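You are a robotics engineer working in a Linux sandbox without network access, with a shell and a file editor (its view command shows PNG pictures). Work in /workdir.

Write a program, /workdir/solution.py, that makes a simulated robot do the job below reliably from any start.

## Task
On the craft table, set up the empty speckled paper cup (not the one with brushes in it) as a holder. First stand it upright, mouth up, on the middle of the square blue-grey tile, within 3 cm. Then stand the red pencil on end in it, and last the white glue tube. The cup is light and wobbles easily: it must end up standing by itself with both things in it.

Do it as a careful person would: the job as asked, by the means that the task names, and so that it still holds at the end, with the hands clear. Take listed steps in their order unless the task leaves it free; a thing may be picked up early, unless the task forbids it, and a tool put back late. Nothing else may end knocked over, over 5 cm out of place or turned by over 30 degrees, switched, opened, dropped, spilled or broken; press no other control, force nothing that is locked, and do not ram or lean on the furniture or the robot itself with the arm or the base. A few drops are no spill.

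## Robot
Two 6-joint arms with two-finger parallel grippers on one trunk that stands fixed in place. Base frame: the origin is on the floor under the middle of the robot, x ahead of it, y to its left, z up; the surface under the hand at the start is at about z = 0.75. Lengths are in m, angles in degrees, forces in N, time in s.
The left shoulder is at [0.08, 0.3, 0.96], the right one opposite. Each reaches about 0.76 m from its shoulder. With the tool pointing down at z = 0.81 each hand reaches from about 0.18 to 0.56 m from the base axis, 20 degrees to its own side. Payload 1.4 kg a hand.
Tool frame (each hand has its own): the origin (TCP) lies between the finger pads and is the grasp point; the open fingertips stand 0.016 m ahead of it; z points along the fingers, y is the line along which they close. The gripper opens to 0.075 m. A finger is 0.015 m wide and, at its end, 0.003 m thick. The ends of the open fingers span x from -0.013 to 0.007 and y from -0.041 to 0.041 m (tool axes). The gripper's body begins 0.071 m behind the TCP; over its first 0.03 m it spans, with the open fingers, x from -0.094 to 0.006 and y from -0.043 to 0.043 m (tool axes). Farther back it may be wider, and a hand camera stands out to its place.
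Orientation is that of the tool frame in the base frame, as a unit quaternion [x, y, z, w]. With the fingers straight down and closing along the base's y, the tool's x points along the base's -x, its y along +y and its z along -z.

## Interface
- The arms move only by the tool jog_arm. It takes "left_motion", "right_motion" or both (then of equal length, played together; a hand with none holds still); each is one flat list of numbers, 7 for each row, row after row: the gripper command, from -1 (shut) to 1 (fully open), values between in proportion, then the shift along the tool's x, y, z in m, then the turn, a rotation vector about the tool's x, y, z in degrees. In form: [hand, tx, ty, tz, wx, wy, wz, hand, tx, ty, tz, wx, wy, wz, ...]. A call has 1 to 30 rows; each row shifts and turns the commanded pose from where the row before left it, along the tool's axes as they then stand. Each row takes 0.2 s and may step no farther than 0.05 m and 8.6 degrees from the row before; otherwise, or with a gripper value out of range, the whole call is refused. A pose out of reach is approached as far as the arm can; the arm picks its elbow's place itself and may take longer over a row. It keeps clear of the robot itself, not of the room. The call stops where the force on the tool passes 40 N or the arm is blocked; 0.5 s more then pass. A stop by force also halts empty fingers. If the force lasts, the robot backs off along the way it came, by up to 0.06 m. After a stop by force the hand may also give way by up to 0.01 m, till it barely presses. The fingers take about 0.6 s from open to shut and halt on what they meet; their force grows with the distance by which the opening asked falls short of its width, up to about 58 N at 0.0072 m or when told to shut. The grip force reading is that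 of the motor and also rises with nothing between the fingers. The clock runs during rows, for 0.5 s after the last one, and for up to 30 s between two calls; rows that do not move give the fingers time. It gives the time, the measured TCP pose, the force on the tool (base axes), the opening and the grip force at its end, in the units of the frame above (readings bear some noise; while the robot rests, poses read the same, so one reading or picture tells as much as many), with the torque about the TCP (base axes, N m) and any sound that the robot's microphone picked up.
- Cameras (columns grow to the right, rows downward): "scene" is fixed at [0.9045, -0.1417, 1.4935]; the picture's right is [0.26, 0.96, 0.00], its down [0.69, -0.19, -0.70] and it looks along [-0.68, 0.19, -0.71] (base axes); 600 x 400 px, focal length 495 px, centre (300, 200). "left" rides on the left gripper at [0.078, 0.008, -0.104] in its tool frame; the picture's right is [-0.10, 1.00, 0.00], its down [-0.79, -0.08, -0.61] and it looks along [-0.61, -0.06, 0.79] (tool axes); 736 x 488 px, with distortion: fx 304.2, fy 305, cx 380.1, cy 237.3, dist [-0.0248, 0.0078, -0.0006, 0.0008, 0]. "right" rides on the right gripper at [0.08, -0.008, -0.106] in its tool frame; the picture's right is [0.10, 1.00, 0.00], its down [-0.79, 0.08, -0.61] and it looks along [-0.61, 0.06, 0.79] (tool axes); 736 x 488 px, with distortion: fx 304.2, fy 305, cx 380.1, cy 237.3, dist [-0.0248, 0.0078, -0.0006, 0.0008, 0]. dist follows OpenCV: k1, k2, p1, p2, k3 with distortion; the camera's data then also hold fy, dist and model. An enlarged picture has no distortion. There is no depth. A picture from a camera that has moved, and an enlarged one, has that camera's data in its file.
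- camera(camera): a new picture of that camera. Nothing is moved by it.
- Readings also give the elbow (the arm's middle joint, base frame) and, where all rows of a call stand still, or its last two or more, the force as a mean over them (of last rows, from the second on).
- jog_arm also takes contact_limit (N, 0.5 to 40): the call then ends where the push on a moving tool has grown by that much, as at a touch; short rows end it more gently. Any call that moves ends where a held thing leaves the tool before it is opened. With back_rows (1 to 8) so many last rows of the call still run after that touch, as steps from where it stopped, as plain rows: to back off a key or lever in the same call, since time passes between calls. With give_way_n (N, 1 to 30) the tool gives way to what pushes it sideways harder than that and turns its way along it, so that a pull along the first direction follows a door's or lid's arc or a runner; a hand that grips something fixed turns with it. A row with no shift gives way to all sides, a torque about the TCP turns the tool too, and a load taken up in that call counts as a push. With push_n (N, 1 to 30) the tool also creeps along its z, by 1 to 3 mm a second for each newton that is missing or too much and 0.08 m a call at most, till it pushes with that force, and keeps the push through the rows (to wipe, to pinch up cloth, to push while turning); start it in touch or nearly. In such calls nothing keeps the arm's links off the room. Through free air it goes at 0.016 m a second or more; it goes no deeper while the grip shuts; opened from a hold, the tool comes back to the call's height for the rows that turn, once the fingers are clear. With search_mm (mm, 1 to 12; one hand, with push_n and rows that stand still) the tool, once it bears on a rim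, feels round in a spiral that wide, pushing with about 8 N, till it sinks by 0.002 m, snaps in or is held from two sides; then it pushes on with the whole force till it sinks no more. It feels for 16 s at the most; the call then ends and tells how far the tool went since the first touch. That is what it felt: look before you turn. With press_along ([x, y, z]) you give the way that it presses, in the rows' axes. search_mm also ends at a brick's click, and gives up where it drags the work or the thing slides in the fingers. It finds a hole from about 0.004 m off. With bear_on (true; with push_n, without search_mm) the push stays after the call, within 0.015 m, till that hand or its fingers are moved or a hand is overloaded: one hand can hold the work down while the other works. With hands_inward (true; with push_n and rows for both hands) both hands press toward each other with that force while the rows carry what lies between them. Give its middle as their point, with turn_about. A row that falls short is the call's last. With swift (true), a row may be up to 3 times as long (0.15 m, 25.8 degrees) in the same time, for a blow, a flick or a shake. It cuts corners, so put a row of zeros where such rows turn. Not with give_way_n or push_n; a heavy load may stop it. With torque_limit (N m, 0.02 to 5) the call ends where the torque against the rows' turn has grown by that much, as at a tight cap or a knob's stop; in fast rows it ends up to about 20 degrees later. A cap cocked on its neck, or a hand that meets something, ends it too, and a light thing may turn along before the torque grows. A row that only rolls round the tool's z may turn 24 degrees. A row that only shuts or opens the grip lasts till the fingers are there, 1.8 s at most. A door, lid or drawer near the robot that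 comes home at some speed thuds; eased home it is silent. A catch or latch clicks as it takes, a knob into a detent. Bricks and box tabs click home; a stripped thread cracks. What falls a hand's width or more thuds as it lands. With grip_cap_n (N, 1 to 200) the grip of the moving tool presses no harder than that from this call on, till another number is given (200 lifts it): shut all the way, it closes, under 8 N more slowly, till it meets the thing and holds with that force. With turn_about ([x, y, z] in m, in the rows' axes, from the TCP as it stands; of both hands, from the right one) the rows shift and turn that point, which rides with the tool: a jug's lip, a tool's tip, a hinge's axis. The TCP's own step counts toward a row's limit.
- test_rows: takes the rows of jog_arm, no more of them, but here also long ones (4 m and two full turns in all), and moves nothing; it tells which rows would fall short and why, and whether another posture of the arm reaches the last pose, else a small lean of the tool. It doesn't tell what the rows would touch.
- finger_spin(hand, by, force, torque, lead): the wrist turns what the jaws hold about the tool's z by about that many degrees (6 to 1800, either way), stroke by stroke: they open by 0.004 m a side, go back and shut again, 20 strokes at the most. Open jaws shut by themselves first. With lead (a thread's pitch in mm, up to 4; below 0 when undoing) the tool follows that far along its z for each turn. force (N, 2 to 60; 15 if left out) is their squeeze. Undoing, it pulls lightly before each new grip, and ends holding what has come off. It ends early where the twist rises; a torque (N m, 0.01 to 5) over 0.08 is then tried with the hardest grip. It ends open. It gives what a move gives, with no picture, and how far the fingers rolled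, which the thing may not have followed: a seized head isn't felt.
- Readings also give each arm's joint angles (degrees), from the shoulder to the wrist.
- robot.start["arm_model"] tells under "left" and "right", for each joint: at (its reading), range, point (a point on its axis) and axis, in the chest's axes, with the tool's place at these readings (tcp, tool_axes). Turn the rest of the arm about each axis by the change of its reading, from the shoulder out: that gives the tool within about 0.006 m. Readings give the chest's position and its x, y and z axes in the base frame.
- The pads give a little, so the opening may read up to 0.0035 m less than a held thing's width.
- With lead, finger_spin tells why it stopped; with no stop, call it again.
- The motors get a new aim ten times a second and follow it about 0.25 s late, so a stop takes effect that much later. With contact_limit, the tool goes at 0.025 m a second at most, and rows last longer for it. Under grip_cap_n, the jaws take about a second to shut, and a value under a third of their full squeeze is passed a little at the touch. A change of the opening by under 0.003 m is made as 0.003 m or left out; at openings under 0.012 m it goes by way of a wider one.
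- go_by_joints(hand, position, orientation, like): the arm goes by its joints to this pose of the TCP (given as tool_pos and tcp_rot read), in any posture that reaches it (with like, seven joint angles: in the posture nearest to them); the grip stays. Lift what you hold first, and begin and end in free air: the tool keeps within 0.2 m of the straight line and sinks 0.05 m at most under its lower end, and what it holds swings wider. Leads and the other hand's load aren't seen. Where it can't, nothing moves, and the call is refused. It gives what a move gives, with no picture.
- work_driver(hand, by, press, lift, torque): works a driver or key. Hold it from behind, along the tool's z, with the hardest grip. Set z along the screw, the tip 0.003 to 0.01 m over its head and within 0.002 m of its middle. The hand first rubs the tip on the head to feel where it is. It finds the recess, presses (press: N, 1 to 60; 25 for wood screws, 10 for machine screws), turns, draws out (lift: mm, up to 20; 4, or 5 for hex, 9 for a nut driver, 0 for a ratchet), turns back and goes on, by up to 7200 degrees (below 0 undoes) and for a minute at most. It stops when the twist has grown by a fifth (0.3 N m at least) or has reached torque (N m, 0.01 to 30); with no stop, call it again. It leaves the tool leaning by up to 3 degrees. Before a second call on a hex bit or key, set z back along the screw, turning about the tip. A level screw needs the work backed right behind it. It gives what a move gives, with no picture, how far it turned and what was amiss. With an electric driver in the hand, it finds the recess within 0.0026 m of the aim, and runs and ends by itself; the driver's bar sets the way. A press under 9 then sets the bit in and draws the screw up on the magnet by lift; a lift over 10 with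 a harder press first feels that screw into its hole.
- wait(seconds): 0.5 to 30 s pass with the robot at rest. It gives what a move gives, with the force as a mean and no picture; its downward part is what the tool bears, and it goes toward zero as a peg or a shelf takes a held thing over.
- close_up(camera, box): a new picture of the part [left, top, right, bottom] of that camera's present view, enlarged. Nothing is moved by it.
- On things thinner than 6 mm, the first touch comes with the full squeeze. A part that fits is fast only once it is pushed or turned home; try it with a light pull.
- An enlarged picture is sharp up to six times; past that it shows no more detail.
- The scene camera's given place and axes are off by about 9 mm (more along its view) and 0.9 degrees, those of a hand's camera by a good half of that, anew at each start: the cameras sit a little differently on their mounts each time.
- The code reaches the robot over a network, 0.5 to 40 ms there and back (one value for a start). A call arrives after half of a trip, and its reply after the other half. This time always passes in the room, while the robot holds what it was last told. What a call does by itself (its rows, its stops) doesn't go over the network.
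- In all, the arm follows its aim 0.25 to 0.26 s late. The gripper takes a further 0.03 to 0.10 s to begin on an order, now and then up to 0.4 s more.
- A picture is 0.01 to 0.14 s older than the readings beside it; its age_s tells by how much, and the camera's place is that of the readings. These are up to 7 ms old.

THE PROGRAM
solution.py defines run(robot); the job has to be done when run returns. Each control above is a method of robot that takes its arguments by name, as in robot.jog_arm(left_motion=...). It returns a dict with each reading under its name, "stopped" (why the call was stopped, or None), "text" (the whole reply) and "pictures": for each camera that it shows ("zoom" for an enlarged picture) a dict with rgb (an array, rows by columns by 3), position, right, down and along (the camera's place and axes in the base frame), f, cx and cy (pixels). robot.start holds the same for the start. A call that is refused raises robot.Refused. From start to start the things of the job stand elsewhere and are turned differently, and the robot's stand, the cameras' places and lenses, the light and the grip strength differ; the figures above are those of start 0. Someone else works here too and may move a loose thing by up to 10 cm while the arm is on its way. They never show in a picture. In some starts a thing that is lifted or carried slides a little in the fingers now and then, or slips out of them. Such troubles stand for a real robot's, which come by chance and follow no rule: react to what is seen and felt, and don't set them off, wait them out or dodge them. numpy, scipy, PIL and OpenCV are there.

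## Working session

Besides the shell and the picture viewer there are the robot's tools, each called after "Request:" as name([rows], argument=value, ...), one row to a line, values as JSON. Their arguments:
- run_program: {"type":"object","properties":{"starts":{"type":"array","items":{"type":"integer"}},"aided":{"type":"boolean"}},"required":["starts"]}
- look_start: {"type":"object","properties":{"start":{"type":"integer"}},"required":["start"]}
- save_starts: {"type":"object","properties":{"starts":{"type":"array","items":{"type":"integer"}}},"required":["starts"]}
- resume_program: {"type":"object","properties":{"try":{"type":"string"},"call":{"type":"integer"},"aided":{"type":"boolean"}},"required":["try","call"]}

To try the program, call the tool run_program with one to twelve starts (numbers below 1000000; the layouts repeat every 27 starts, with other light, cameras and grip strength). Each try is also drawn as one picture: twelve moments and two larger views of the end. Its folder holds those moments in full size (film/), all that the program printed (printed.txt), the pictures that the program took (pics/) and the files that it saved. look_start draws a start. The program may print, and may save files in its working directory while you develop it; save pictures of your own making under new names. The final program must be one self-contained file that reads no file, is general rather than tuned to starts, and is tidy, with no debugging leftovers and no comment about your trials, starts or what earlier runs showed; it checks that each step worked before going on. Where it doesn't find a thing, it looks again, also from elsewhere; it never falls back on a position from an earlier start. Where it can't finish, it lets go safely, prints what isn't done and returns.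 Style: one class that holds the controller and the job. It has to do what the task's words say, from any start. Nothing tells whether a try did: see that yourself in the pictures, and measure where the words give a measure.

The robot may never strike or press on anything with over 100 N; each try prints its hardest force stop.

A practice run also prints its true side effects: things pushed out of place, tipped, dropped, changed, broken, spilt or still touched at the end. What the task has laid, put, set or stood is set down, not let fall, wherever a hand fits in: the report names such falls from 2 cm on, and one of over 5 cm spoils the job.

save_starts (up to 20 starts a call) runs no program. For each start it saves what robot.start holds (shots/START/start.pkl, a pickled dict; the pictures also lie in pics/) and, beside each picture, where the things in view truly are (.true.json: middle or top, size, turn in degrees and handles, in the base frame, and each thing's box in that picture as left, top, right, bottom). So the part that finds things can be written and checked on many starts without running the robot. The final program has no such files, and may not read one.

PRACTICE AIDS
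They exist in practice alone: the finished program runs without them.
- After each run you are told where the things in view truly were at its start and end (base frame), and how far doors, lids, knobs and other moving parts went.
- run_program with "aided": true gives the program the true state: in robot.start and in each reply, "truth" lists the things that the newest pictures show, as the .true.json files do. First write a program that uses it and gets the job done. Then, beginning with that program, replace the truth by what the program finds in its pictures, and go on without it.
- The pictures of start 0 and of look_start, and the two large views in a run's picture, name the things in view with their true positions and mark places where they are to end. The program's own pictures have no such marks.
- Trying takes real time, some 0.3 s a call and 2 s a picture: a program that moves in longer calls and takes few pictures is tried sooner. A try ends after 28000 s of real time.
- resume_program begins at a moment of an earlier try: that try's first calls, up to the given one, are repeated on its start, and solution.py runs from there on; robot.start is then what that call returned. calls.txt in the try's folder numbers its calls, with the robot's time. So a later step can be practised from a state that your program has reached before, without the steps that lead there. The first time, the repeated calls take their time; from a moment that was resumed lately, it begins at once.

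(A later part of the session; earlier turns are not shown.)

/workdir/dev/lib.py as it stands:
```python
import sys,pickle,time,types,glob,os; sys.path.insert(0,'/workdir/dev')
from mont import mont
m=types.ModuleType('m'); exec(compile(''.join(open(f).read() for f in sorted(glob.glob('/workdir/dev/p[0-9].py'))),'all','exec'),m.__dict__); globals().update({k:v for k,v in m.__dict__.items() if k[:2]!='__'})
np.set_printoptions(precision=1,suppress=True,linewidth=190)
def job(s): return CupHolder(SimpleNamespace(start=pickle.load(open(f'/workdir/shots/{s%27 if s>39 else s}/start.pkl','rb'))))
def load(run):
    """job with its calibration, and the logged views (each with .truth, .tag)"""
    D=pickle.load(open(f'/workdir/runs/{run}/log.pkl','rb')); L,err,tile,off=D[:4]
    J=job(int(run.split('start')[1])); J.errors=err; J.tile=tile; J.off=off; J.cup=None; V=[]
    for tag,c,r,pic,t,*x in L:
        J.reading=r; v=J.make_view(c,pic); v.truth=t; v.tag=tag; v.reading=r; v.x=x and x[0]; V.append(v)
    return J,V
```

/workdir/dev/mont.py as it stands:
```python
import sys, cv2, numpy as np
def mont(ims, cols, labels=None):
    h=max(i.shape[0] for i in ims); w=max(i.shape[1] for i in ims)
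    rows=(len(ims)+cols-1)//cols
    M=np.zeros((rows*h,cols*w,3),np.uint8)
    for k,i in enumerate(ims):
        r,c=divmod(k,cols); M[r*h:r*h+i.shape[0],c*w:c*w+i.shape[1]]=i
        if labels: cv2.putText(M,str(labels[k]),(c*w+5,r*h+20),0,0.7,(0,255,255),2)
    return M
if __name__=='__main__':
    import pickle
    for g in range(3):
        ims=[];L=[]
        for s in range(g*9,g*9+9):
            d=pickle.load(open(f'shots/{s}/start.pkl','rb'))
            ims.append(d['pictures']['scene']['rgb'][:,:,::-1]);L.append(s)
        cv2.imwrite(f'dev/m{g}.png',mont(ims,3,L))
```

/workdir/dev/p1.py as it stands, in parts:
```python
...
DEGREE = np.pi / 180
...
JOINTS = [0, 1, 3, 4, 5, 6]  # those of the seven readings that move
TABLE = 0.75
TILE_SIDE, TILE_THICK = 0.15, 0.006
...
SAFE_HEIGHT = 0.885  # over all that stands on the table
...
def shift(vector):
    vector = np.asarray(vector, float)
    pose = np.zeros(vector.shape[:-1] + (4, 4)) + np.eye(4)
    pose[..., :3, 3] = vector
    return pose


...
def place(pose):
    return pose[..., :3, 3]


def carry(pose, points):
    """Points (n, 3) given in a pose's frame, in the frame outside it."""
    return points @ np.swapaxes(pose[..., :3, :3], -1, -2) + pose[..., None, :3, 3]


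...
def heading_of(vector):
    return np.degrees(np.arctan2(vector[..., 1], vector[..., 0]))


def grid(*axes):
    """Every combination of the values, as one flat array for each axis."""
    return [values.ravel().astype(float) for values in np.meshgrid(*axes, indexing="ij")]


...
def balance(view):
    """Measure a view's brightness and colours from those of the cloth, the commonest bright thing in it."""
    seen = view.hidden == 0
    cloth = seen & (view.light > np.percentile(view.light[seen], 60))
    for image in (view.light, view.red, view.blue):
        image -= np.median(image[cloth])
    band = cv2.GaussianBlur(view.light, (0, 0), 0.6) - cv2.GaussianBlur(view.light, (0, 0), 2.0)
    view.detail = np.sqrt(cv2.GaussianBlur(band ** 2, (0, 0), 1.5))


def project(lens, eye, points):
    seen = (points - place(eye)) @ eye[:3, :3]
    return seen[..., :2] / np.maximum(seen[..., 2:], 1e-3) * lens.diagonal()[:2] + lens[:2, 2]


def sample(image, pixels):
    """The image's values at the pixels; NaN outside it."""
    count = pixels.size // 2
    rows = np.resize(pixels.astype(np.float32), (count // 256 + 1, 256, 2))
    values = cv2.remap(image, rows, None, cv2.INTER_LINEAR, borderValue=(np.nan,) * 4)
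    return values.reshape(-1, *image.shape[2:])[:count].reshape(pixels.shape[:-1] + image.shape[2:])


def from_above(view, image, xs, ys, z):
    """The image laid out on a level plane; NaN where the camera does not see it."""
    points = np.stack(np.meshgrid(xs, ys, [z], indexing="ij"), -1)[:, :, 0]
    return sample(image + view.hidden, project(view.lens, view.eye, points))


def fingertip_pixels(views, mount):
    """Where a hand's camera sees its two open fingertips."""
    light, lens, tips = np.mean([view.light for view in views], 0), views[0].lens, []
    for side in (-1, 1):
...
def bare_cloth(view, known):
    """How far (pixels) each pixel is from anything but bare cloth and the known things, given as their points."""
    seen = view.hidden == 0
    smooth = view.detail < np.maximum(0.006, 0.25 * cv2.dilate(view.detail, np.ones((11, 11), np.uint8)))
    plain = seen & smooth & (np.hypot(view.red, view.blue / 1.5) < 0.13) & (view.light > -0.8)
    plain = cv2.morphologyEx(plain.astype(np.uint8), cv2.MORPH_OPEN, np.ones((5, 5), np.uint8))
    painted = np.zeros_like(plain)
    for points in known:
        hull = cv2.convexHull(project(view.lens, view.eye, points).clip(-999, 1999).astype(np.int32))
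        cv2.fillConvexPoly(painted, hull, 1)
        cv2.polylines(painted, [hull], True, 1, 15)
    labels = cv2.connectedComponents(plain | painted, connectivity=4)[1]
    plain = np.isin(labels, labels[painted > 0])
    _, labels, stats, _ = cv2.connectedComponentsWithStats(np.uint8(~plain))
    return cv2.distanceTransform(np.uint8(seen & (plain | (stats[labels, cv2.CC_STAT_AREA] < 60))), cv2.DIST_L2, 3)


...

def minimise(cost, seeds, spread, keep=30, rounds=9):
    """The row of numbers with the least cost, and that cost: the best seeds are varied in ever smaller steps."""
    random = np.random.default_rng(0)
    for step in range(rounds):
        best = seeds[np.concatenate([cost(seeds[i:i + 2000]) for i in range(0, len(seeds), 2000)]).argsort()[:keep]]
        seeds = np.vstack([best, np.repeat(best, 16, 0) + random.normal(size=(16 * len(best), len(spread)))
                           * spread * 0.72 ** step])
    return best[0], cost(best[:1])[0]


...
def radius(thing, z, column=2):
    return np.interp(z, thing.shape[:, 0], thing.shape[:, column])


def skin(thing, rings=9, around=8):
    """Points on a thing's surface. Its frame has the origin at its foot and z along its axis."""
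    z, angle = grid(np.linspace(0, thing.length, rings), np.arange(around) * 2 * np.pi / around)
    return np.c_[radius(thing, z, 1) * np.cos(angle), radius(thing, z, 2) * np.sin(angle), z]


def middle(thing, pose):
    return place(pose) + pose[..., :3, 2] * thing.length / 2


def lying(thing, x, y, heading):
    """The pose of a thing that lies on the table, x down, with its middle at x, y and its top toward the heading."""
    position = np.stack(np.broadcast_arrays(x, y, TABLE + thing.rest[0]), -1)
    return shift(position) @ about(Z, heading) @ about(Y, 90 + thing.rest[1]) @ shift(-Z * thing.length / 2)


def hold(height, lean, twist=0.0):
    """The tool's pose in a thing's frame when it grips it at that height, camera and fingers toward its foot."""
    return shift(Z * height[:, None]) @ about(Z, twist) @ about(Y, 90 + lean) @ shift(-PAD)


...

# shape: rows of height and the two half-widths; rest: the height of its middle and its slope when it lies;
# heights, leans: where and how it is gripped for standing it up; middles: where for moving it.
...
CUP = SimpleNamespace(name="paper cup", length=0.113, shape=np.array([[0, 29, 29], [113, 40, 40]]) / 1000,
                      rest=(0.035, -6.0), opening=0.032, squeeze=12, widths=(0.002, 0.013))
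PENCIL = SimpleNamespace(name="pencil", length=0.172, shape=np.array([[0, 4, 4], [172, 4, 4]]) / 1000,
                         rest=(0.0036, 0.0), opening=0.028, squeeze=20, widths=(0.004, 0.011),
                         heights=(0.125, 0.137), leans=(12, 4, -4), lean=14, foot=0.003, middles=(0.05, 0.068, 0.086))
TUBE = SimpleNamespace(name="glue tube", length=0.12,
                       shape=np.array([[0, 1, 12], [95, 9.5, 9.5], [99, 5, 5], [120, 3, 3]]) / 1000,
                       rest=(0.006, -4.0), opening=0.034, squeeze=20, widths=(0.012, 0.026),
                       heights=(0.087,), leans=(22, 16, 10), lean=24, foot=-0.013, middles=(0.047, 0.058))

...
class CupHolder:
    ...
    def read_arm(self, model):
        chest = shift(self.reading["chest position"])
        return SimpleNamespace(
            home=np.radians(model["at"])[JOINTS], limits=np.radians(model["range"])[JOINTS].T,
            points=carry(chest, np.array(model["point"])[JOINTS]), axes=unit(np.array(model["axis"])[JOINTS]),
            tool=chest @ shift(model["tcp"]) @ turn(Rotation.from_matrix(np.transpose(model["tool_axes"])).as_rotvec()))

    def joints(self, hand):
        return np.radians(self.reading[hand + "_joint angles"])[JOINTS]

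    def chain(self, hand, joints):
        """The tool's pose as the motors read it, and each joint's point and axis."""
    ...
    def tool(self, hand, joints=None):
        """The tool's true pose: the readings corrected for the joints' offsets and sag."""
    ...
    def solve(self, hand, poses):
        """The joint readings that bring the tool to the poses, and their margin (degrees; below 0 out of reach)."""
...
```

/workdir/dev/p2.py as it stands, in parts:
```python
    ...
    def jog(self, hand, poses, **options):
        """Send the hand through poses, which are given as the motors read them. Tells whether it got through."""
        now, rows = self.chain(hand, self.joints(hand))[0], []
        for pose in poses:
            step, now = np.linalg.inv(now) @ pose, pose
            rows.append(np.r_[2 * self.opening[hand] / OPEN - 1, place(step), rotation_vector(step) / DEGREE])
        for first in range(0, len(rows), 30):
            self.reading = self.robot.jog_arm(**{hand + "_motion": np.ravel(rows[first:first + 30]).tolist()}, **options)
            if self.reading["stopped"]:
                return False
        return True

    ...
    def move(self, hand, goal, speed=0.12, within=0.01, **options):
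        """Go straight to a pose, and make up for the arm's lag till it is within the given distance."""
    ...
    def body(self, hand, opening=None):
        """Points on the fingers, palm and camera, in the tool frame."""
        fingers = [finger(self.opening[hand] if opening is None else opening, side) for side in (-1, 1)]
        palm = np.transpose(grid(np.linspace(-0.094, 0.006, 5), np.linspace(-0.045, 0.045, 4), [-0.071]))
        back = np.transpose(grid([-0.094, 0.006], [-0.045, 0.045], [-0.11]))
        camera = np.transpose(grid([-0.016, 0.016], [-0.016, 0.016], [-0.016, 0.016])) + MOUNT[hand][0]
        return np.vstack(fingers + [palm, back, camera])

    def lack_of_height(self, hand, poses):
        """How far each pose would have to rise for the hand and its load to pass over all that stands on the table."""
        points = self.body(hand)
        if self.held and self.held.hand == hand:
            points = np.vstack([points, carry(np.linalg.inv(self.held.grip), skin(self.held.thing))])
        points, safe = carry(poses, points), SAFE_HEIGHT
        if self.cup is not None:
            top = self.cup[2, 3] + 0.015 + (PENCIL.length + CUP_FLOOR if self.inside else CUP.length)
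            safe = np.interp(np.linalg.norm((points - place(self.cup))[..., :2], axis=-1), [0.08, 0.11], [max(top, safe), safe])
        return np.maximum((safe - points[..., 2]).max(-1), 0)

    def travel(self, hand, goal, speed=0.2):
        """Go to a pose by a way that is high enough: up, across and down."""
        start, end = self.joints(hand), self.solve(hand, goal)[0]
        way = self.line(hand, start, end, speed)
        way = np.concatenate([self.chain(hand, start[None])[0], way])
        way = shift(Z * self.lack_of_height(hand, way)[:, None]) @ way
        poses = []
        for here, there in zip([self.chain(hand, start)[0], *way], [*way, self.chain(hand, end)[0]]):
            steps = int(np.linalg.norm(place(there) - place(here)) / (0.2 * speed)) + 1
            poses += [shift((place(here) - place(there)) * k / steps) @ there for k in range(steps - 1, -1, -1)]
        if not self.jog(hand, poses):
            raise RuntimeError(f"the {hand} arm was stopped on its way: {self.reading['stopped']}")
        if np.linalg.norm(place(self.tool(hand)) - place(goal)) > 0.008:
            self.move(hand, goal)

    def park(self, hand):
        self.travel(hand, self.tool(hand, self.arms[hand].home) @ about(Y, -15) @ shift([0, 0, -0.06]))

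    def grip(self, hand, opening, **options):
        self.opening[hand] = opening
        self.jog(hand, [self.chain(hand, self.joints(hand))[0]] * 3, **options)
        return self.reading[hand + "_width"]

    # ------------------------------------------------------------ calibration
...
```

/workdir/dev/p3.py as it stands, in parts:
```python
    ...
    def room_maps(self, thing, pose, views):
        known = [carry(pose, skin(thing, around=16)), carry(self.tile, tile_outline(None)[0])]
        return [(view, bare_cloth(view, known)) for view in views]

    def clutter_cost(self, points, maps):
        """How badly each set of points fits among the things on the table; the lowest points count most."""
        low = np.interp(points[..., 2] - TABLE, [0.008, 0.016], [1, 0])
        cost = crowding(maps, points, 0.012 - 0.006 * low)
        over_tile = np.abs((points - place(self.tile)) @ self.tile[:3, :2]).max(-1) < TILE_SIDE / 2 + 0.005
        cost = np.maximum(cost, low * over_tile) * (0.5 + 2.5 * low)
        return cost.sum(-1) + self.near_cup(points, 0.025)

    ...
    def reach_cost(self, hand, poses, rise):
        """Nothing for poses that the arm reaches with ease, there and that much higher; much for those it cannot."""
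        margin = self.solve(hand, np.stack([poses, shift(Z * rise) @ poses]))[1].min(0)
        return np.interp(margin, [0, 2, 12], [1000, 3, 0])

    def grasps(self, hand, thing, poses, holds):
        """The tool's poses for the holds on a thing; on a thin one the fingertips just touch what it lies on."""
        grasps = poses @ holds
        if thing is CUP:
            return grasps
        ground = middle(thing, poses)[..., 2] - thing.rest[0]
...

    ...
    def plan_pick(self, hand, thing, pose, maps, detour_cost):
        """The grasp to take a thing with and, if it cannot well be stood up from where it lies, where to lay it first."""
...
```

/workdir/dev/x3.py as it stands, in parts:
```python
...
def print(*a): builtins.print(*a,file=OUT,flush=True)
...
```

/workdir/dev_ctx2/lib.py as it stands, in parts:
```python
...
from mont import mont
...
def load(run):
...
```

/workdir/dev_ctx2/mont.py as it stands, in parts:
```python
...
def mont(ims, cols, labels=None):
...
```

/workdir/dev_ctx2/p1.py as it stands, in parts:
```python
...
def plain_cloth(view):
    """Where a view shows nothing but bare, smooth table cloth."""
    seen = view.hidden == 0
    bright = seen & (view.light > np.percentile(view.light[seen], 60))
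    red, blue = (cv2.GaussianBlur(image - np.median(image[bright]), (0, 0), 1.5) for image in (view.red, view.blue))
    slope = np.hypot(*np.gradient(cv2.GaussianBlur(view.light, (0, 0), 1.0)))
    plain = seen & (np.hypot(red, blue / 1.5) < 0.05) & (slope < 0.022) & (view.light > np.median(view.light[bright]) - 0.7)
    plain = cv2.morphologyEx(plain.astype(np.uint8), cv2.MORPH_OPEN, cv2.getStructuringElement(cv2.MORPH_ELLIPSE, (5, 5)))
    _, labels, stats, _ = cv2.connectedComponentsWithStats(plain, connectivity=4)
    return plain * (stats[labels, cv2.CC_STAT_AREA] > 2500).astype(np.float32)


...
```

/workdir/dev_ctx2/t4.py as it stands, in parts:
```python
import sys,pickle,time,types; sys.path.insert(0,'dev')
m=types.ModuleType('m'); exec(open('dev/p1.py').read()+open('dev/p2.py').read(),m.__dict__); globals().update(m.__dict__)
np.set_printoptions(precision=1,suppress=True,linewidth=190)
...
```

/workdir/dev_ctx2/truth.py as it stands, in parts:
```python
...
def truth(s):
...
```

```bash
cd /workdir; for s in 1 10; do echo == $s; grep -a "pencil" runs/011_start$s/trace.txt | grep -av find | sed 's/ glu .*t86//; s/pencil//; s/  */ /g' | cut -c1-170 | head -$((s==1?20:14)); done; tail -12 runs/011_start10/out.txt
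```

```text
== 1
52 pre 160.0 right 3 [ 379. -302. 940.] 0.0749 [1.7, -0.3, 0.9] pap [427 -7 812] y-98 t0 pen [391 195 754] y-174 t0 
53 pre 164.1 left 17 [439. 200. 820.] 0.0281 [5.1, 0.0, 0.9] pap [427 -7 812] y-98 t0 pen [391 195 754] y-174 t0 
54 held 165.3 left 3 [437. 201. 799.] 0.0281 [0.3, 0.0, 0.7] pap [427 -7 812] y-98 t0 pen [391 195 754] y-174 t0 
55 held 166.4 left 3 [438. 201. 784.] 0.0281 [-0.6, -0.2, 1.2] pap [427 -7 812] y-98 t0 pen [391 195 754] y-174 t0 
56 held 167.8 left 4 [438. 201. 772.] 0.0281 [-7.2, 1.1, 3.4] pap [427 -7 812] y-98 t0 pen [391 195 754] y-174 t0 
57 held 169.3 left 5 [438. 202. 772.] 0.0281 [-0.8, -0.5, 4.8] pap [427 -7 812] y-98 t0 pen [391 195 754] y-174 t0 
58 held 171.6 left 3 [438. 203. 771.] 0.0066 [1.4, -0.5, 5.2] pap [427 -7 812] y-98 t0 pen [391 195 754] y-172 t53 
59 held 173.1 left 5 [432. 204. 780.] 0.0066 [1.6, 0.5, -1.8] pap [427 -7 812] y-98 t0 pen [384 196 763] y-173 t53 
60 held 174.5 left 4 [437. 204. 798.] 0.0066 [-1.8, 0.2, -1.1] pap [427 -7 812] y-98 t0 pen [390 196 781] y-173 t53 
61 held 178.4 right 17 [ 325. -85. 1024.] 0.0749 [0.2, -0.4, -0.9] pap [427 -7 812] y-98 t0 pen [390 196 781] y-173 t52 
62 held 180.5 left 30 [436. 204. 896.] 0.0066 [-0.5, 0.9, -1.5] pap [427 -7 812] y-98 t0 pen [389 196 879] y-173 t52 
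63 held 181.8 left 4 [432. 198. 894.] 0.0062 [6.5, -1.0, 0.5] pap [427 -7 812] y-98 t0 pen [385 191 875] y-174 t52 
64 held 187.8 left 27 [ 450. -13. 1004.] 0.0062 [3.4, -1.6, 0.6] pap [443 -31 818] y-99 t13 pen [445 -17 962] y144 t82 
65 held 189.1 left 1 [ 453. -14. 1004.] 0.0062 [3.1, -2.1, 2.3] pap [446 -33 818] y-100 t16 pen [448 -19 963] y142 t84 
66 held 190.0 left 2 [ 452. -13. 1000.] 0.0062 [-2.7, 1.4, 1.2] pap [445 -33 818] y-100 t16 pen [447 -18 959] y141 t83 
67 held 190.7 left 1 [451. -12. 992.] 0.0062 [-2.7, 2.1, -0.2] pap [445 -32 818] y-100 t15 pen [446 -17 950] y141 t83 
68 held 193.5 left 11 [454. -15. 921.] 0.0062 [0.5, 0.7, 1.8] pap [488 -96 792] y-130 t84 pen [449 -20 879] y141 t83 
69 held 194.2 left 1 [452. -14. 916.] 0.0062 [-0.3, -0.8, 2.6] pap [489 -96 792] y-130 t84 pen [447 -19 874] y141 t83 
70 held 196.7 left 10 [454. -14. 884.] 0.0062 [-0.8, -2.1, 2.0] pap [489 -96 792] y-130 t84 pen [449 -19 842] y142 t83 
71 held 197.4 left 1 [452. -13. 882.] 0.0062 [0.9, 0.1, 2.4] pap [489 -96 792] y-130 t84 pen [448 -17 840] y142 t83 
== 10
48 pre 157.7 right 3 [ 379. -298. 939.] 0.0749 [2.7, -0.3, -0.4] pap [374 27 812] y-93 t0 pen [533 128 754] y105 t0 
49 pre 165.3 left 30 [534. 135. 904.] 0.0281 [-2.2, -0.1, -1.8] pap [374 27 812] y-93 t0 pen [533 128 754] y105 t0 
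50 pre 167.4 left 8 [541. 133. 822.] 0.0281 [-6.0, 1.0, 1.7] pap [374 27 812] y-93 t0 pen [533 128 754] y105 t0 
51 pre 168.2 left 1 [537. 134. 807.] 0.0281 [2.0, -1.3, 0.3] pap [374 27 812] y-93 t0 pen [533 128 754] y105 t0 
52 held 169.4 left 3 [537. 134. 793.] 0.0281 [-4.0, 1.0, 1.2] pap [374 27 812] y-93 t0 pen [533 128 754] y105 t0 
53 held 170.6 left 3 [538. 134. 776.] 0.0281 [-1.8, -0.2, 1.9] pap [374 27 812] y-93 t0 pen [533 128 754] y105 t0 
54 held 171.9 left 4 [537. 133. 765.] 0.0281 [-6.3, 1.1, 2.7] pap [374 27 812] y-93 t0 pen [533 128 754] y105 t0 
55 held 173.5 left 5 [537. 134. 764.] 0.0281 [-5.6, 1.1, 4.9] pap [374 27 812] y-93 t0 pen [533 128 754] y105 t0 
56 held 175.8 left 3 [539. 132. 764.] 0.0059 [0.2, 0.5, 5.2] pap [374 27 812] y-93 t0 pen [538 129 754] y104 t1 
57 held 177.4 left 5 [530. 134. 768.] 0.0059 [1.3, -0.3, -2.2] pap [374 27 812] y-93 t0 pen [529 132 756] y104 t2 
58 held 179.0 left 5 [539. 132. 792.] 0.0059 [-3.4, 1.5, -2.4] pap [374 27 812] y-93 t0 pen [538 130 781] y104 t1 
59 held 183.1 left 15 [584. 94. 807.] 0.0063 [-0.1, -0.8, 1.3] pap [374 27 812] y-93 t0 pen [583 93 795] y95 t2 
60 held 184.4 left 2 [580. 92. 792.] 0.0063 [-12.5, 3.7, 1.1] pap [374 27 812] y-93 t0 pen [579 92 781] y95 t1 
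61 held 186.6 left 8 [580. 91. 767.] 0.0063 [-8.5, 1.5, 0.9] pap [374 27 812] y-93 t0 pen [579 90 756] y95 t1 
end pap [374  27 812] y-93 t0 pap [374  27 812] y-93 t0
found pen [533 128 754] y105 t0
plan left 17.7 [-10.   -0.   90.6] [ 86.6  -0.  -50. ] (array([578.9,  89.8, 753.6]), np.float64(95.0))
 shut 0.0059
found pen [580  90 754] y95 t0
plan left 14.1 [-10.6   0.  128.3] [ 97.8   0.  -20.8] False
 shut 0.0059
inhand pen [392  19 963] y-42 t77 [7.1 5.2 0.1] 0.0059
 before pen [392  18 843] y-44 t77 pap [332  61 791] y-121 t84
 after  pen [452 -35 758] y-45 t9 pap [332  61 791] y-121 t84
entry [ 1.9 -1.5  0.4 -0.2 63.8  0. ] 0.0
end pen [452 -35 758] y-45 t9 pap [332  61 791] y-121 t84
```

```bash
cd /workdir; grep -a "held pencil" runs/011_start10/trace.txt | sed 's/ glu .*t86//; s/held pencil//; s/  */ /g' | cut -c1-170 | tail -15 | head -10; python - <<'E'
import pickle
L=pickle.load(open('runs/011_start1/log.pkl','rb'))[0]
print(L[22][2]['text'][:500]); print([k for k in L[22][2]])
E
```

```text
80 223.8 left 3 [578. 133. 764.] 0.0059 [-4.7, 1.7, 4.1] pap [374 27 812] y-93 t0 pen [583 91 754] y95 t10 
81 225.4 left 5 [575. 134. 768.] 0.0059 [-2.1, 0.5, -2.3] pap [374 27 812] y-93 t0 pen [580 93 756] y95 t11 
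82 226.9 left 5 [578. 134. 792.] 0.0059 [7.6, 0.0, -1.9] pap [374 27 812] y-93 t0 pen [583 92 780] y95 t10 
83 231.5 right 20 [ 287. -70. 1022.] 0.0749 [0.9, 0.4, -0.9] pap [374 27 812] y-93 t0 pen [584 92 780] y95 t10 
84 233.4 left 30 [581. 134. 881.] 0.0059 [-4.3, 0.6, 1.1] pap [374 27 812] y-93 t0 pen [590 91 871] y95 t8 
85 234.2 left 23 [582. 133. 888.] 0.0059 [-2.1, 0.8, 0.6] pap [374 27 812] y-93 t0 pen [592 91 879] y94 t7 
86 240.7 left 30 [450. 47. 970.] 0.0059 [5.6, -3.3, 1.6] pap [346 47 811] y-101 t0 pen [429 34 934] y16 t53 
87 244.4 left 16 [397. 19. 995.] 0.0059 [2.9, -1.7, 0.2] pap [342 54 812] y-99 t0 pen [392 19 952] y-39 t75 
88 245.2 left 1 [ 396. 20. 1006.] 0.0059 [0.2, 0.3, -1.5] pap [342 54 812] y-99 t0 pen [393 19 963] y-42 t77 
89 246.6 left 1 [ 397. 19. 1007.] 0.0059 [1.1, -0.7, 2.0] pap [342 54 812] y-99 t0 pen [394 18 964] y-42 t77 
t: 187.8
left_tool_pos: [0.4503, -0.0126, 1.0043]
left_tcp_rot: [0.285, 0.808, -0.183, 0.482]
left_ft_force: [3.4, -1.6, 0.6]
left_torque: [0.02, 0.07, 0.03]
left_width: 0.0062
left_gripper_force: 18.7
left_joint angles: [38.0, 9.7, 0.0, 108.9, -0.7, 88.0, 0.3]
left_elbow: [0.1109, 0.26, 1.2199]
right_tool_pos: [0.3247, -0.0842, 1.0243]
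right_tcp_rot: [-0.282, 0.889, 0.134, 0.336]
right_ft_force: [1.6, -0.4, 0.5]
right_torque: [-0.1, 0.04, 0.0]
right_width: 0.0749
right_gripper_force: 0.2
right_
['stopped', 'text', 't', 'left_tool_pos', 'left_tcp_rot', 'left_ft_force', 'left_torque', 'left_width', 'left_gripper_force', 'left_joint angles', 'left_elbow', 'right_tool_pos', 'right_tcp_rot', 'right_ft_force', 'right_torque', 'right_width', 'right_gripper_force', 'right_joint angles', 'right_elbow', "left joints allow a turn about the tool's z of", 'chest position', 'chest axes']
```

```bash
cd /workdir; python - <<'E'
s=open('dev/p2.py').read()
s=s.replace('''            if self.reading["stopped"]:
                return False
''','''            lag = place(poses[:first + 30][-1]) - place(self.chain(hand, self.joints(hand))[0])
            if self.reading["stopped"] or np.linalg.norm(lag) > 0.03:
                return False
''')
a=s.index('    def lack_of_height'); b=s.index('    def park(')
s=s[:a]+'''    def lack_of_height(self, hand, poses):
        """How far each pose would have to rise for the hand and its load to pass over all that stands on the table."""
        points = carry(poses, self.body(hand))
        if self.held and self.held.hand == hand:
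            load = carry(poses @ np.linalg.inv(self.held.grip), skin(self.held.thing))
            points = np.concatenate([points, load - Z * 0.03], -2)
        safe = SAFE_HEIGHT
        if self.cup is not None:
            distance = np.linalg.norm((points - place(self.cup))[..., :2], axis=-1)
            safe = np.interp(distance, [0.09, 0.12], [safe + (0.07 if self.inside else 0.005), safe])
        return np.maximum((safe - points[..., 2]).max(-1), 0)

    def travel(self, hand, goal, speed=0.2):
        """Go to a pose by a way that is high enough and within the joints' ranges: up, across and down."""
        end = self.solve(hand, goal)[0]
        for attempt in range(3):
            way = np.linspace(self.joints(hand), end, 16)
            for _ in range(2):
                poses = self.tool(hand, way)
                lack = ndimage.maximum_filter1d(self.lack_of_height(hand, poses), 3)
                way = self.solve(hand, shift(Z * lack[:, None]) @ poses)[0]
            way = np.vstack([self.joints(hand), way, end])
            lengths = np.linalg.norm(np.diff(place(self.chain(hand, way)[0]), axis=0), axis=1)
            swings = np.abs(np.diff(np.c_[way, way[:, 1:4] @ [1, 1, 1]], axis=0)).max(1)
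            rows = np.r_[0, np.cumsum(np.maximum(lengths / (0.2 * speed), swings / (4 * DEGREE)) + 1e-6)]
            ticks = np.linspace(0, rows[-1], int(rows[-1]) + 2)[1:]
            if self.jog(hand, self.chain(hand, np.transpose([np.interp(ticks, rows, each) for each in way.T]))[0]):
                break
            if self.reading["stopped"] or attempt == 2:
                raise RuntimeError(f"the {hand} arm did not get where it was sent: {self.reading['stopped']}")
        if np.linalg.norm(place(self.tool(hand)) - place(goal)) > 0.008:
            self.move(hand, goal)

'''+s[b:]
open('dev/p2.py','w').write(s)
s=open('dev/p1.py').read()
s=s.replace("limits=np.radians(model[\"range\"])[JOINTS].T","limits=np.radians(np.add(model[\"range\"], [4, -4]))[JOINTS].T")
open('dev/p1.py','w').write(s)
s=open('dev/p3.py').read()
s=s.replace("np.interp(margin, [0, 2, 12], [1000, 3, 0])","np.interp(margin, [-1, 0, 8], [1000, 3, 0])")
open('dev/p3.py','w').write(s)
E
cat >> dev/lib.py <<'E'
def true(J,thing,v):
    t=v.truth[thing.name]; c=np.array(t['centre'])+J.off
    if thing is CUP: return shift([c[0],c[1],TABLE if c[2]<.809 else TABLE+.006])
    p=lying(thing,c[0],c[1],t['yaw']+(0 if thing is PENCIL else 90))
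    return p@shift(Z*.002) if thing is TUBE else p
def show(v,gain=1.25): return np.clip(v.rgb[...,::-1]*gain,0,255).astype(np.uint8).copy()
E
cat > dev/t6.py <<'E'
from lib import *
ims=[]
for run,thing,h in(('010_start4',PENCIL,'left'),('010_start10',PENCIL,'left'),('010_start4',TUBE,'right')):
    J,V=load(run); vs=[v for v in V if v.tag=='find '+thing.name and v.camera==h][:2]; J.cup=vs[0].x['cup']
    pose=true(J,thing,vs[0]); maps=J.room_maps(thing,pose,vs)
    p=J.plan_pick(h,thing,pose,maps,3); print(p.cost,place(p.hold)*1e3,p.hold[:3,2]*100,p.spot is not None and (middle(thing,p.spot)*1e3,heading_of(p.spot[:3,2])))
    pts=carry(J.grasps(h,thing,p.pose,p.hold),J.body(h,thing.opening)); c=J.clutter_cost(pts[:,None],maps); print(c[c>0.05])
    for v,b in maps:
        im=(v.rgb[...,::-1]*(0.5+0.7*np.minimum(b,3)/3)[...,None]).clip(0,255).astype(np.uint8)
        for q,k in zip(project(v.lens,v.eye,pts),c): cv2.circle(im,q.astype(int),2,(0,0,255) if k>.05 else (0,255,0),-1)
        ims.append(im[:340,110:620])
cv2.imwrite('dev/m0.png',mont([ims[i] for i in(0,2,4,1,3,5)],3))
E
python dev/t6.py
```

```text
15.888905728805748 [-11.    0.  137.2] [99.8  0.   7. ] False
[0.1 0.3 3.  3.  2.8 2.5 0.7 0.2 0.1 0.3 0.3]
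17.784387832774044 [-10.   -0.   90.6] [ 86.6  -0.  -50. ] (array([557.7,  90.3, 753.6]), np.float64(95.00000000000001))
[0.2 0.3 1.  2.2 3.  2.9 0.4 0.2 0.2 0.3 0.5 0.5 0.1]
22.088470415712074 [-10.8   1.9  48. ] [ 98.5 -17.4   0. ] (array([ 317.4, -157.1,  756. ]), np.float64(84.0))
[0.4 0.2 0.1 0.3 0.5 0.6 0.4 0.2 0.3 0.5 0.5 0.1 0.2 0.2 0.1 0.1 0.2 0.3 0.3 0.1 0.1 0.1 0.1 0.1 0.1 0.1 0.1]
```

View /workdir/dev/m0.png

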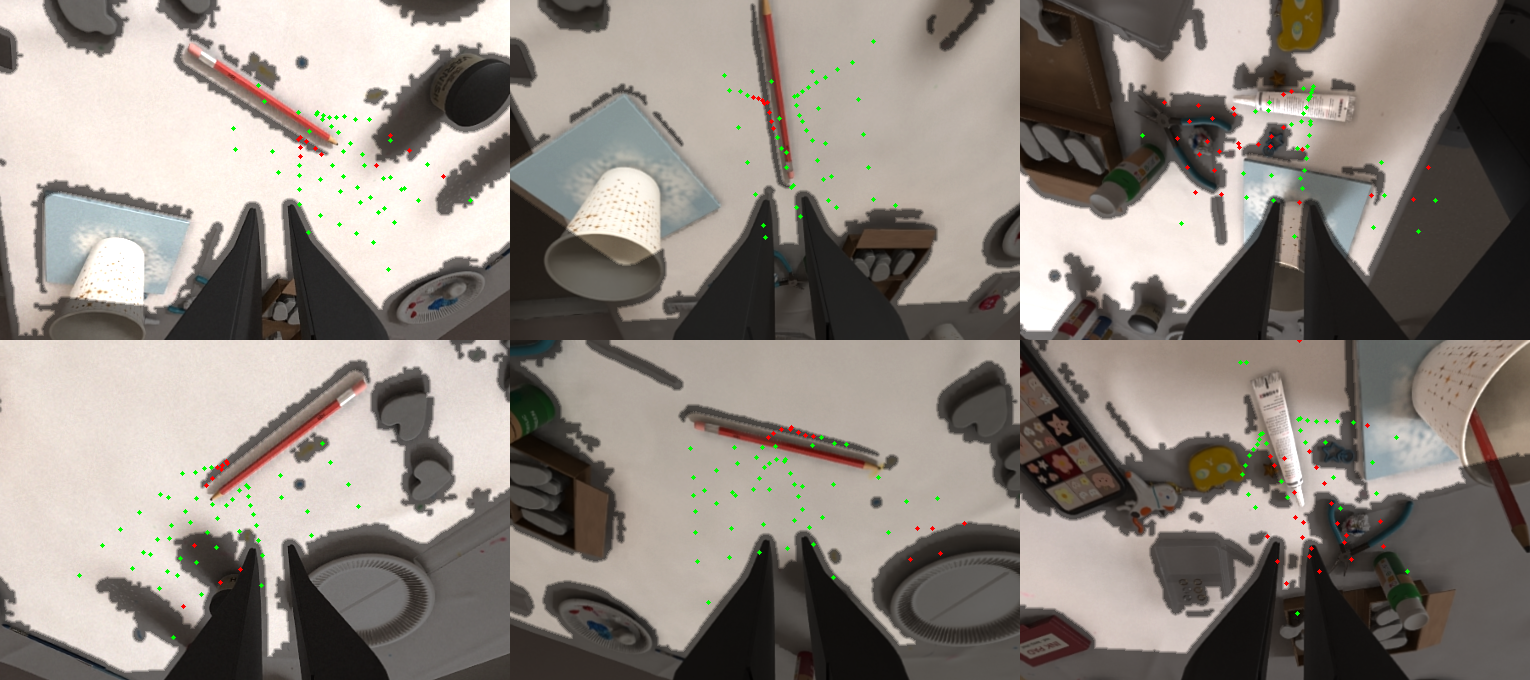

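```bash
cd /workdir; python - <<'E'
s=open('dev/p1.py').read()
a=s.index('    plain = seen & smooth'); b=s.index('    labels = cv2.connectedComponents(plain | painted')
s=s[:a]+'''    painted = np.zeros(seen.shape, np.uint8)
    for points in known:
        cv2.fillConvexPoly(painted, cv2.convexHull(project(view.lens, view.eye, points).clip(-999, 1999).astype(np.int32)), 1)
    beside = cv2.distanceTransform(1 - painted, cv2.DIST_L2, 3)
    plain = seen & (np.hypot(view.red, view.blue / 1.5) < 0.13) & (smooth & (view.light > -0.8) | (beside < 18))
    plain = cv2.morphologyEx(np.uint8(plain | (beside < 6)), cv2.MORPH_OPEN, np.ones((5, 5), np.uint8))
'''+s[b:].replace("plain | painted, conn","plain, conn")
open('dev/p1.py','w').write(s)
E
cat > dev/t7.py <<'E'
from lib import *
ims=[]
for run in('010_start4','010_start10'):
    J,V=load(run)
    for v in [V[-1],V[-2],V[-3],V[-5],V[-6]]:
        c=place(v.x['cup'])+Z*(.16 if v is V[-5] or v is V[-6] else .1)
        if v is V[-6]: c=place(J.tool('right',np.radians(v.reading['right_joint angles'])[JOINTS]))+[0,0,-.02]
        q=project(v.lens,v.eye,c); w=45 if v.camera=='scene' else 130 if v is V[-6] else 75
        ims.append(cv2.resize(cv2.getRectSubPix(show(v),(2*w,2*w),tuple(q)),(300,300),interpolation=cv2.INTER_CUBIC))
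cv2.imwrite('dev/m0.png',mont(ims,5))
E
python dev/t7.py; python dev/t6.py >/tmp/o; cat /tmp/o; python dev/t7.py
```

```text
3.581095706506355 [-11.    0.  137.2] [99.8  0.   7. ] False
[0.2 0.1 0.3 0.3]
4.9817822226573645 [-10.6   0.  128.3] [ 97.8   0.  -20.8] False
[0.5 0.1 0.1 0.5 0.5 0.1 0.5 0.5 0.4 0.1 0.1 0.1]
15.760514148460153 [-10.8   1.9  48. ] [ 98.5 -17.4   0. ] (array([ 337.4, -157.1,  756. ]), np.float64(74.0))
[0.3 0.2 0.3 0.5 0.2 0.3 0.2 0.1 0.5 0.5 0.1 0.2 0.2 0.1 0.1 0.2 0.3 0.3 0.1 0.1 0.1]
```

View /workdir/dev/m0.png

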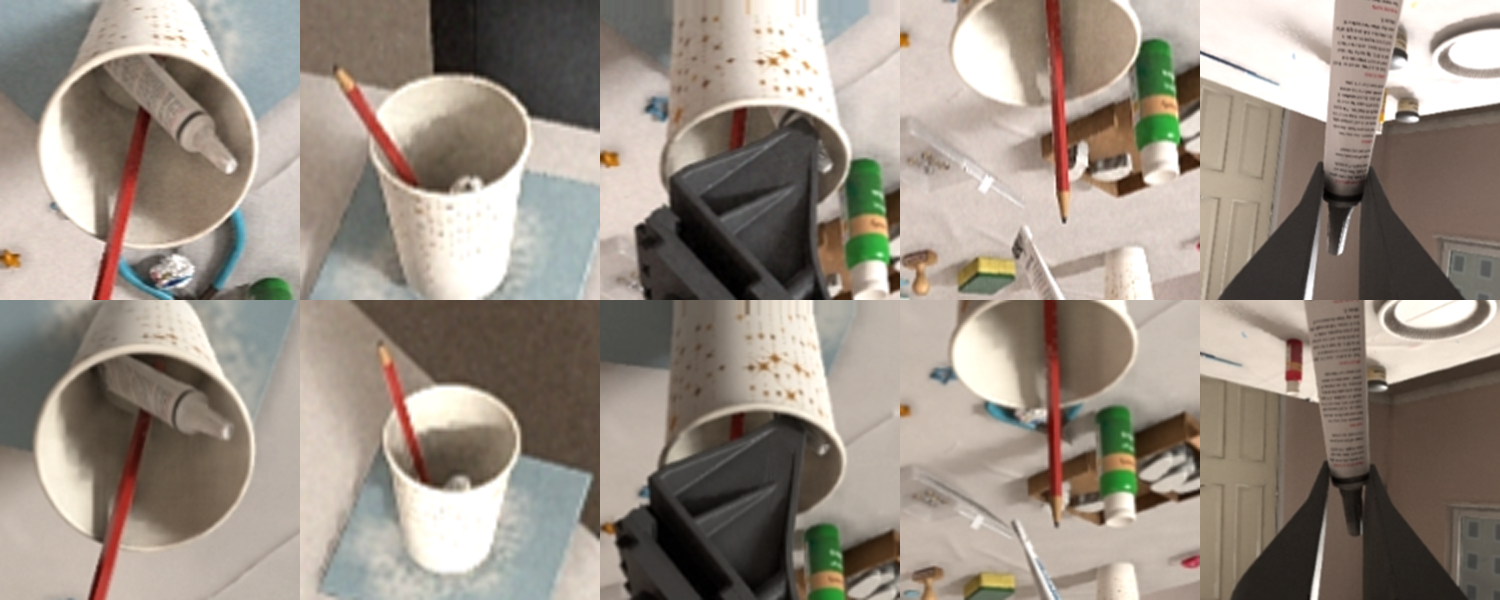

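```bash
cd /workdir; python - <<'E'
s=open('dev/p1.py').read()
s=s.replace('''    view.detail = np.sqrt(cv2.GaussianBlur(band ** 2, (0, 0), 1.5))
''','''    view.detail = np.sqrt(cv2.GaussianBlur(band ** 2, (0, 0), 1.5))
    slopes = np.array([np.gradient(image) for image in (view.light, view.red, view.blue)])
    slopes = slopes[:, 1] + 1j * slopes[:, 0]
    edges = (slopes ** 2).sum(0) / ((np.abs(slopes) ** 2).sum(0) + 0.02 ** 2)
    view.edges = np.dstack([edges.real, edges.imag]).astype(np.float32)  # each edge's strength and doubled direction


def ramp(image, none, full):
    return np.clip((image - none) / (full - none), 0, 1)


def redness(view):
    return ramp(view.red, 0.12, 0.4) * ramp(view.red + view.blue, -0.4, -0.2)


def printed_white(view):
    neutral = ramp(np.abs(view.red), 0.16, 0.08) * ramp(np.abs(view.blue - 0.04), 0.24, 0.14)
    return neutral * ramp(view.detail, 0.006, 0.016) * ramp(view.light, -1.5, -0.9)


def gold_specks(view):
    specks = ramp(cv2.medianBlur(np.uint8(ramp(view.blue, -1, 1) * 255), 11) / np.float32(127.5) - 1 - view.blue, 0.02, 0.07)
    cream = ramp(np.abs(view.blue + 0.15), 0.35, 0.2) * ramp(np.abs(view.red), 0.2, 0.1) * ramp(view.light, -1.2, -0.7)
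    return np.minimum(cv2.GaussianBlur(specks, (0, 0), 4) / 0.12, 1) * cv2.GaussianBlur(cream, (0, 0), 3)
''')
a=s.index('# shape: rows of height')
s=s[:a]+'''def surface(thing, eyes, z, part, out=0.0):
    """Points on a thing, or that far out, for eyes in its frame. part: 0 faces the eye, 1 is its outline, 2 its back."""
    cone = radius(thing, 0) + eyes[:, 2:] * (radius(thing, thing.length) - radius(thing, 0)) / thing.length * (thing is CUP)
    limb = np.arccos(np.clip(cone / np.hypot(eyes[:, :1], eyes[:, 1:2]), -1, 1))
    angle = np.arctan2(eyes[:, 1:2], eyes[:, :1]) + part * np.pi / 2 + np.arcsin(np.sin(part * np.pi / 2)) * (limb * 2 / np.pi - 1)
    cos, sin, a, b = np.cos(angle), np.sin(angle), radius(thing, z, 1), radius(thing, z, 2)
    size = np.hypot(a * cos, b * sin)
    return np.stack([(a * a / size + out) * cos, (b * b / size + out) * sin, z + 0 * cos], -1)


def likeness(view, thing, cup=None, blur=0.8):
    """A function that tells, up to 1, how well the view shows the thing at each pose; if given, inside that cup."""
    image = cv2.GaussianBlur(np.dstack([view.edges, thing.colour(view)]), (0, 0), blur) + view.hidden[..., None]
    sides = grid(np.linspace(0.05, 0.95, 10) * thing.length, [-1, 1])
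    rings = np.hstack([grid([z], np.linspace(-part, part, count)) for z, part, count in thing.rings])
    inner = grid(np.linspace(*thing.coloured, 12), thing.across)
    outer = grid(np.linspace(*thing.coloured, 6), [-1, 1])
    beyond = grid(np.repeat(thing.coloured, 2) + [-0.008, -0.004, 0.004, 0.008], [0])

    def seen(poses, points):
        points = carry(poses, points)
        pixels = project(view.lens, view.eye, points)
        values = sample(image, pixels)
        if cup is not None:
            ray, depth = place(view.eye) - points, cup[2, 3] + CUP.length - points[..., 2:]
            at_mouth = points + ray * depth / ray[..., 2:] - place(cup)
            values[(depth[..., 0] > 0) & (np.hypot(at_mouth[..., 0], at_mouth[..., 1]) > 0.038)] = np.nan
        return pixels @ [1, 1j], values

    def mean(values):
        return np.nansum(values, 1) / np.maximum(np.isfinite(values).sum(1), 0.5 * values.shape[1])

    def score(poses):
        eyes = ((place(view.eye) - place(poses))[:, None] @ poses[:, :3, :3])[:, 0]
        z, part = np.hstack([sides, rings])
        along = np.arange(len(z)) < len(sides[0])
        here, values = seen(poses, surface(thing, eyes, z, part))
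        way = project(view.lens, view.eye, carry(poses, surface(thing, eyes, z + 0.001 * along, part + 0.02 * ~along))) @ [1, 1j] - here
        edges = -((values[..., :2] @ [1, 1j]).conj() * way ** 2).real / (np.abs(way) ** 2 + 1e-9)
        colour = [mean(seen(poses, surface(thing, eyes, *where, out))[1][..., 2]) for where, out in ((inner, 0), (outer, 0.008), (beyond, 0))]
        return np.c_[mean(edges), np.transpose(colour)] @ thing.weights

    return score


'''+s[a:]
s=s.replace('''opening=0.032, squeeze=12, widths=(0.002, 0.013))''','''opening=0.032, squeeze=12, widths=(0.002, 0.013),
                      colour=gold_specks, coloured=(0.025, 0.095), across=(-0.6, -0.2, 0.2, 0.6),
                      rings=((0, 0.7, 6), (0.112, 1.94, 32)), weights=(0.7, 0.3, -0.15, 0))''')
s=s.replace('''middles=(0.05, 0.068, 0.086))''','''middles=(0.05, 0.068, 0.086),
                         colour=redness, coloured=(0.022, 0.15), across=(0,), rings=((0, 0, 0),), weights=(0.25, 0.75, -0.6, -0.15))''')
s=s.replace('''middles=(0.047, 0.058))''','''middles=(0.047, 0.058),
                       colour=printed_white, coloured=(0.004, 0.116), across=(-0.25, 0.25),
                       rings=((0, 0.4, 4), (0.095, 0.4, 4)), weights=(0.65, 0.35, -0.2, -0.05))''')
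s=s.replace("[[0, 4, 4], [172, 4, 4]]","[[0, 3.6, 3.6], [172, 3.6, 3.6]]")
open('dev/p1.py','w').write(s)
E
cat > dev/p4.py <<'E'

    # ------------------------------------------------------------ finding

    def resting(self, thing, upright, values):
        """Poses of a thing on the table or the tile, from rows of x, y and heading."""
        x, y, heading = values.T
        poses = shift(np.c_[x, y, 0 * x + TABLE]) if upright else lying(thing, x, y, heading)
        on_tile = np.abs((middle(thing, poses) - place(self.tile)) @ self.tile[:3, :2]).max(-1) < TILE_SIDE / 2
        return shift(Z * TILE_THICK * on_tile[:, None]) @ poses

    def locate(self, thing, view, near, reach, upright):
        """The best pose for a thing that rests within reach of a point, and its likeness."""
        ticks = np.arange(-reach, reach, 0.004)
        cells = np.transpose(grid(near[0] + ticks, near[1] + ticks, [0]))
        cells = cells[(cells[:, 0] > 0.15) & (np.hypot(cells[:, 0], cells[:, 1]) < 0.85)]
        colour = cv2.GaussianBlur(thing.colour(view), (0, 0), 12 if thing is CUP else 2) + view.hidden
        promise = sample(colour, project(view.lens, view.eye, middle(thing, self.resting(thing, upright, cells))))
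        cells = cells[np.argsort(-promise)[:5000 if upright else 1000]]
        headings = [0] if upright else np.arange(0, 180, 4) if thing is PENCIL else np.arange(0, 360, 8)
        seeds = (cells[:, None] + np.outer(headings, Z)).reshape(-1, 3)
        rough, sharp = likeness(view, thing, blur=2.0), likeness(view, thing)
        seeds = fittest(lambda values: -rough(self.resting(thing, upright, values)), seeds, 300)
        best, cost = minimise(lambda values: -sharp(self.resting(thing, upright, values)), seeds, [0.003, 0.003, 3], keep=60)
        return self.resting(thing, upright, best[None])[0], -cost
E
python - <<'E'
s=open('/workdir/dev/p1.py').read()
s=s.replace('''def minimise(''','''def fittest(cost, rows, count):
    return rows[np.concatenate([cost(rows[i:i + 1000]) for i in range(0, len(rows), 1000)]).argsort()[:count]]


def minimise(''').replace("best = seeds[np.concatenate([cost(seeds[i:i + 2000]) for i in range(0, len(seeds), 2000)]).argsort()[:keep]]","best = fittest(cost, seeds, keep)")
open('/workdir/dev/p1.py','w').write(s)
E
cat > dev/t8.py <<'E'
from lib import *
for run in sys.argv[1:]:
    J,V=load(run); print(run)
    for i,v in enumerate(V):
        if v.tag.split()[0] not in('find','pre'): continue
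        thing=[t for t in(CUP,PENCIL,TUBE) if t.name in v.tag][0]
        if thing.name not in v.truth: continue
        tp=true(J,thing,v); t=time.time()
        p,s=J.locate(thing,v,middle(thing,tp),.03 if 'pre' in v.tag else .35,thing is CUP)
        d=(middle(thing,p)-middle(thing,tp))@tp[:3,:3]*1e3
        print(' ',i,v.tag[:7],v.camera[0],f'{s:.2f}',d,'' if thing is CUP else f'{(heading_of(p[:3,2])-heading_of(tp[:3,2])+90)%360-90:.0f}',f'{time.time()-t:.1f}s')
E
python dev/t8.py 010_start4 010_start10
```

```text
010_start4
  9 find pa s 0.43 [-116.1 -299.5    0. ]  0.2s
  10 find pa l 0.48 [-4.   0.1  0. ]  0.3s
  11 find pa l 0.48 [0.5 1.1 0. ]  0.3s
  12 pre pap l 0.51 [-2.4 -2.1  0. ]  0.2s
  17 find pe s 0.90 [0.  1.7 7. ] 180 0.4s
  18 find pe l 0.94 [0.  3.3 0.9] 181 0.4s
  19 find pe l 0.94 [0.  2.6 0.4] 182 0.4s
  20 pre pen l 0.95 [ 0.  -0.8  6.7] 181 0.1s
  28 find gl s 0.54 [   8.2 -105.8  115. ] 154 0.5s
  29 find gl r 0.69 [-0.  -2.3 -2.2] -1 0.5s
  30 find gl r 0.68 [ 13.3   3.5 188.7] 262 0.5s
  31 pre glu r 0.75 [-0.2  0.5 -5.2] -1 0.2s
  34 find gl s 0.53 [ -12.9  -41.  -186.2] 97 0.5s
  35 find gl r 0.69 [-0.2  0.9 -4.7] -1 0.5s
  36 find gl r 0.65 [   7.  -251.9   98.1] 186 0.5s
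  37 pre glu r 0.79 [-0.1  3.8 -3. ] -0 0.2s
010_start10
  9 find pa s 0.35 [-151.8 -273.4    0. ]  0.2s
  10 find pa l 0.52 [-3.2 -3.2  0. ]  0.3s
  11 find pa l 0.56 [-1.9  1.4  0. ]  0.3s
  12 pre pap l 0.55 [-3.2 -1.1  0. ]  0.2s
  17 find pe s 0.88 [0.  2.1 4.2] 0 0.4s
  18 find pe l 0.94 [0.  2.3 6.8] -0 0.4s
  19 find pe l 0.94 [0.  1.3 4.6] 0 0.4s
  20 pre pen l 0.97 [0.  7.9 3.5] 0 0.1s
  23 find pe s 0.90 [0. 2. 5.] 0 0.4s
  24 find pe l 0.95 [0.  3.4 6.4] -1 0.4s
  25 find pe l 0.94 [0.  2.5 4.4] 1 0.4s
  26 pre pen l 0.98 [0.  4.5 1.4] 0 0.1s
  27 find pe s 0.68 [0.  1.8 5.9] 1 0.4s
  28 find pe l 0.94 [0.  2.1 3.9] -0 0.4s
  29 find pe l 0.94 [0.  4.  5.1] 2 0.4s
  30 pre pen l 0.96 [0.  3.5 5.1] 0 0.2s
  38 find gl s 0.50 [  -6.5 -151.   -95.5] 8 0.5s
  39 find gl r 0.68 [-0.3 -3.2 -5.6] -0 0.5s
  40 find gl r 0.70 [-0.2 -3.1 -5.2] 0 0.5s
  41 pre glu r 0.72 [-0.3 -0.9 -6.5] -0 0.2s
  44 find gl s 0.48 [ 12.5 168.  176.5] -45 0.5s
  45 find gl r 0.73 [-0.1 -4.5 -3.4] 2 0.5s
  46 find gl r 0.59 [ -0.9  -5.5 -15.3] 181 0.5s
  47 pre glu r 0.79 [-0.3 -6.1 -6.7] 1 0.2s
```

```bash
cd /workdir; cat >> dev/lib.py <<'E'
def draw(im,v,thing,p,col=(0,255,0),k=1):
    e=((place(v.eye)-place(p))@p[:3,:3])[None]
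    z,part=np.hstack([grid(np.linspace(0,1,14)*thing.length,[-1,1])]+[grid([z],np.linspace(-q,q,c)) for z,q,c in thing.rings])
    for q in project(v.lens,v.eye,carry(p,surface(thing,e,z,part)[0])): cv2.circle(im,((q+.5)*k-.5).round().astype(int).clip(-999,4999),1,col,-1)
    return im
E
cat > dev/t9.py <<'E'
from lib import *
J,V=load('010_start4'); ims=[]
for i,thing in((10,CUP),(12,CUP),(30,TUBE),(36,TUBE)):
    v=V[i]; tp=true(J,thing,v); p,s=J.locate(thing,v,middle(thing,tp),.35,thing is CUP)
    e=v.edges@[1,1j]; hsv=np.dstack([(np.angle(e)/np.pi*90)%180,255+0*v.red,np.abs(e)*255]).astype(np.uint8)
    ims+=[x[:230,120:630] for x in(draw(show(v),v,thing,p),cv2.cvtColor((thing.colour(v)*255).astype(np.uint8),8),cv2.cvtColor(hsv,cv2.COLOR_HSV2BGR))]
cv2.imwrite('dev/m0.png',mont(ims,3))
E
python dev/t9.py
```

```text
(no output)
```

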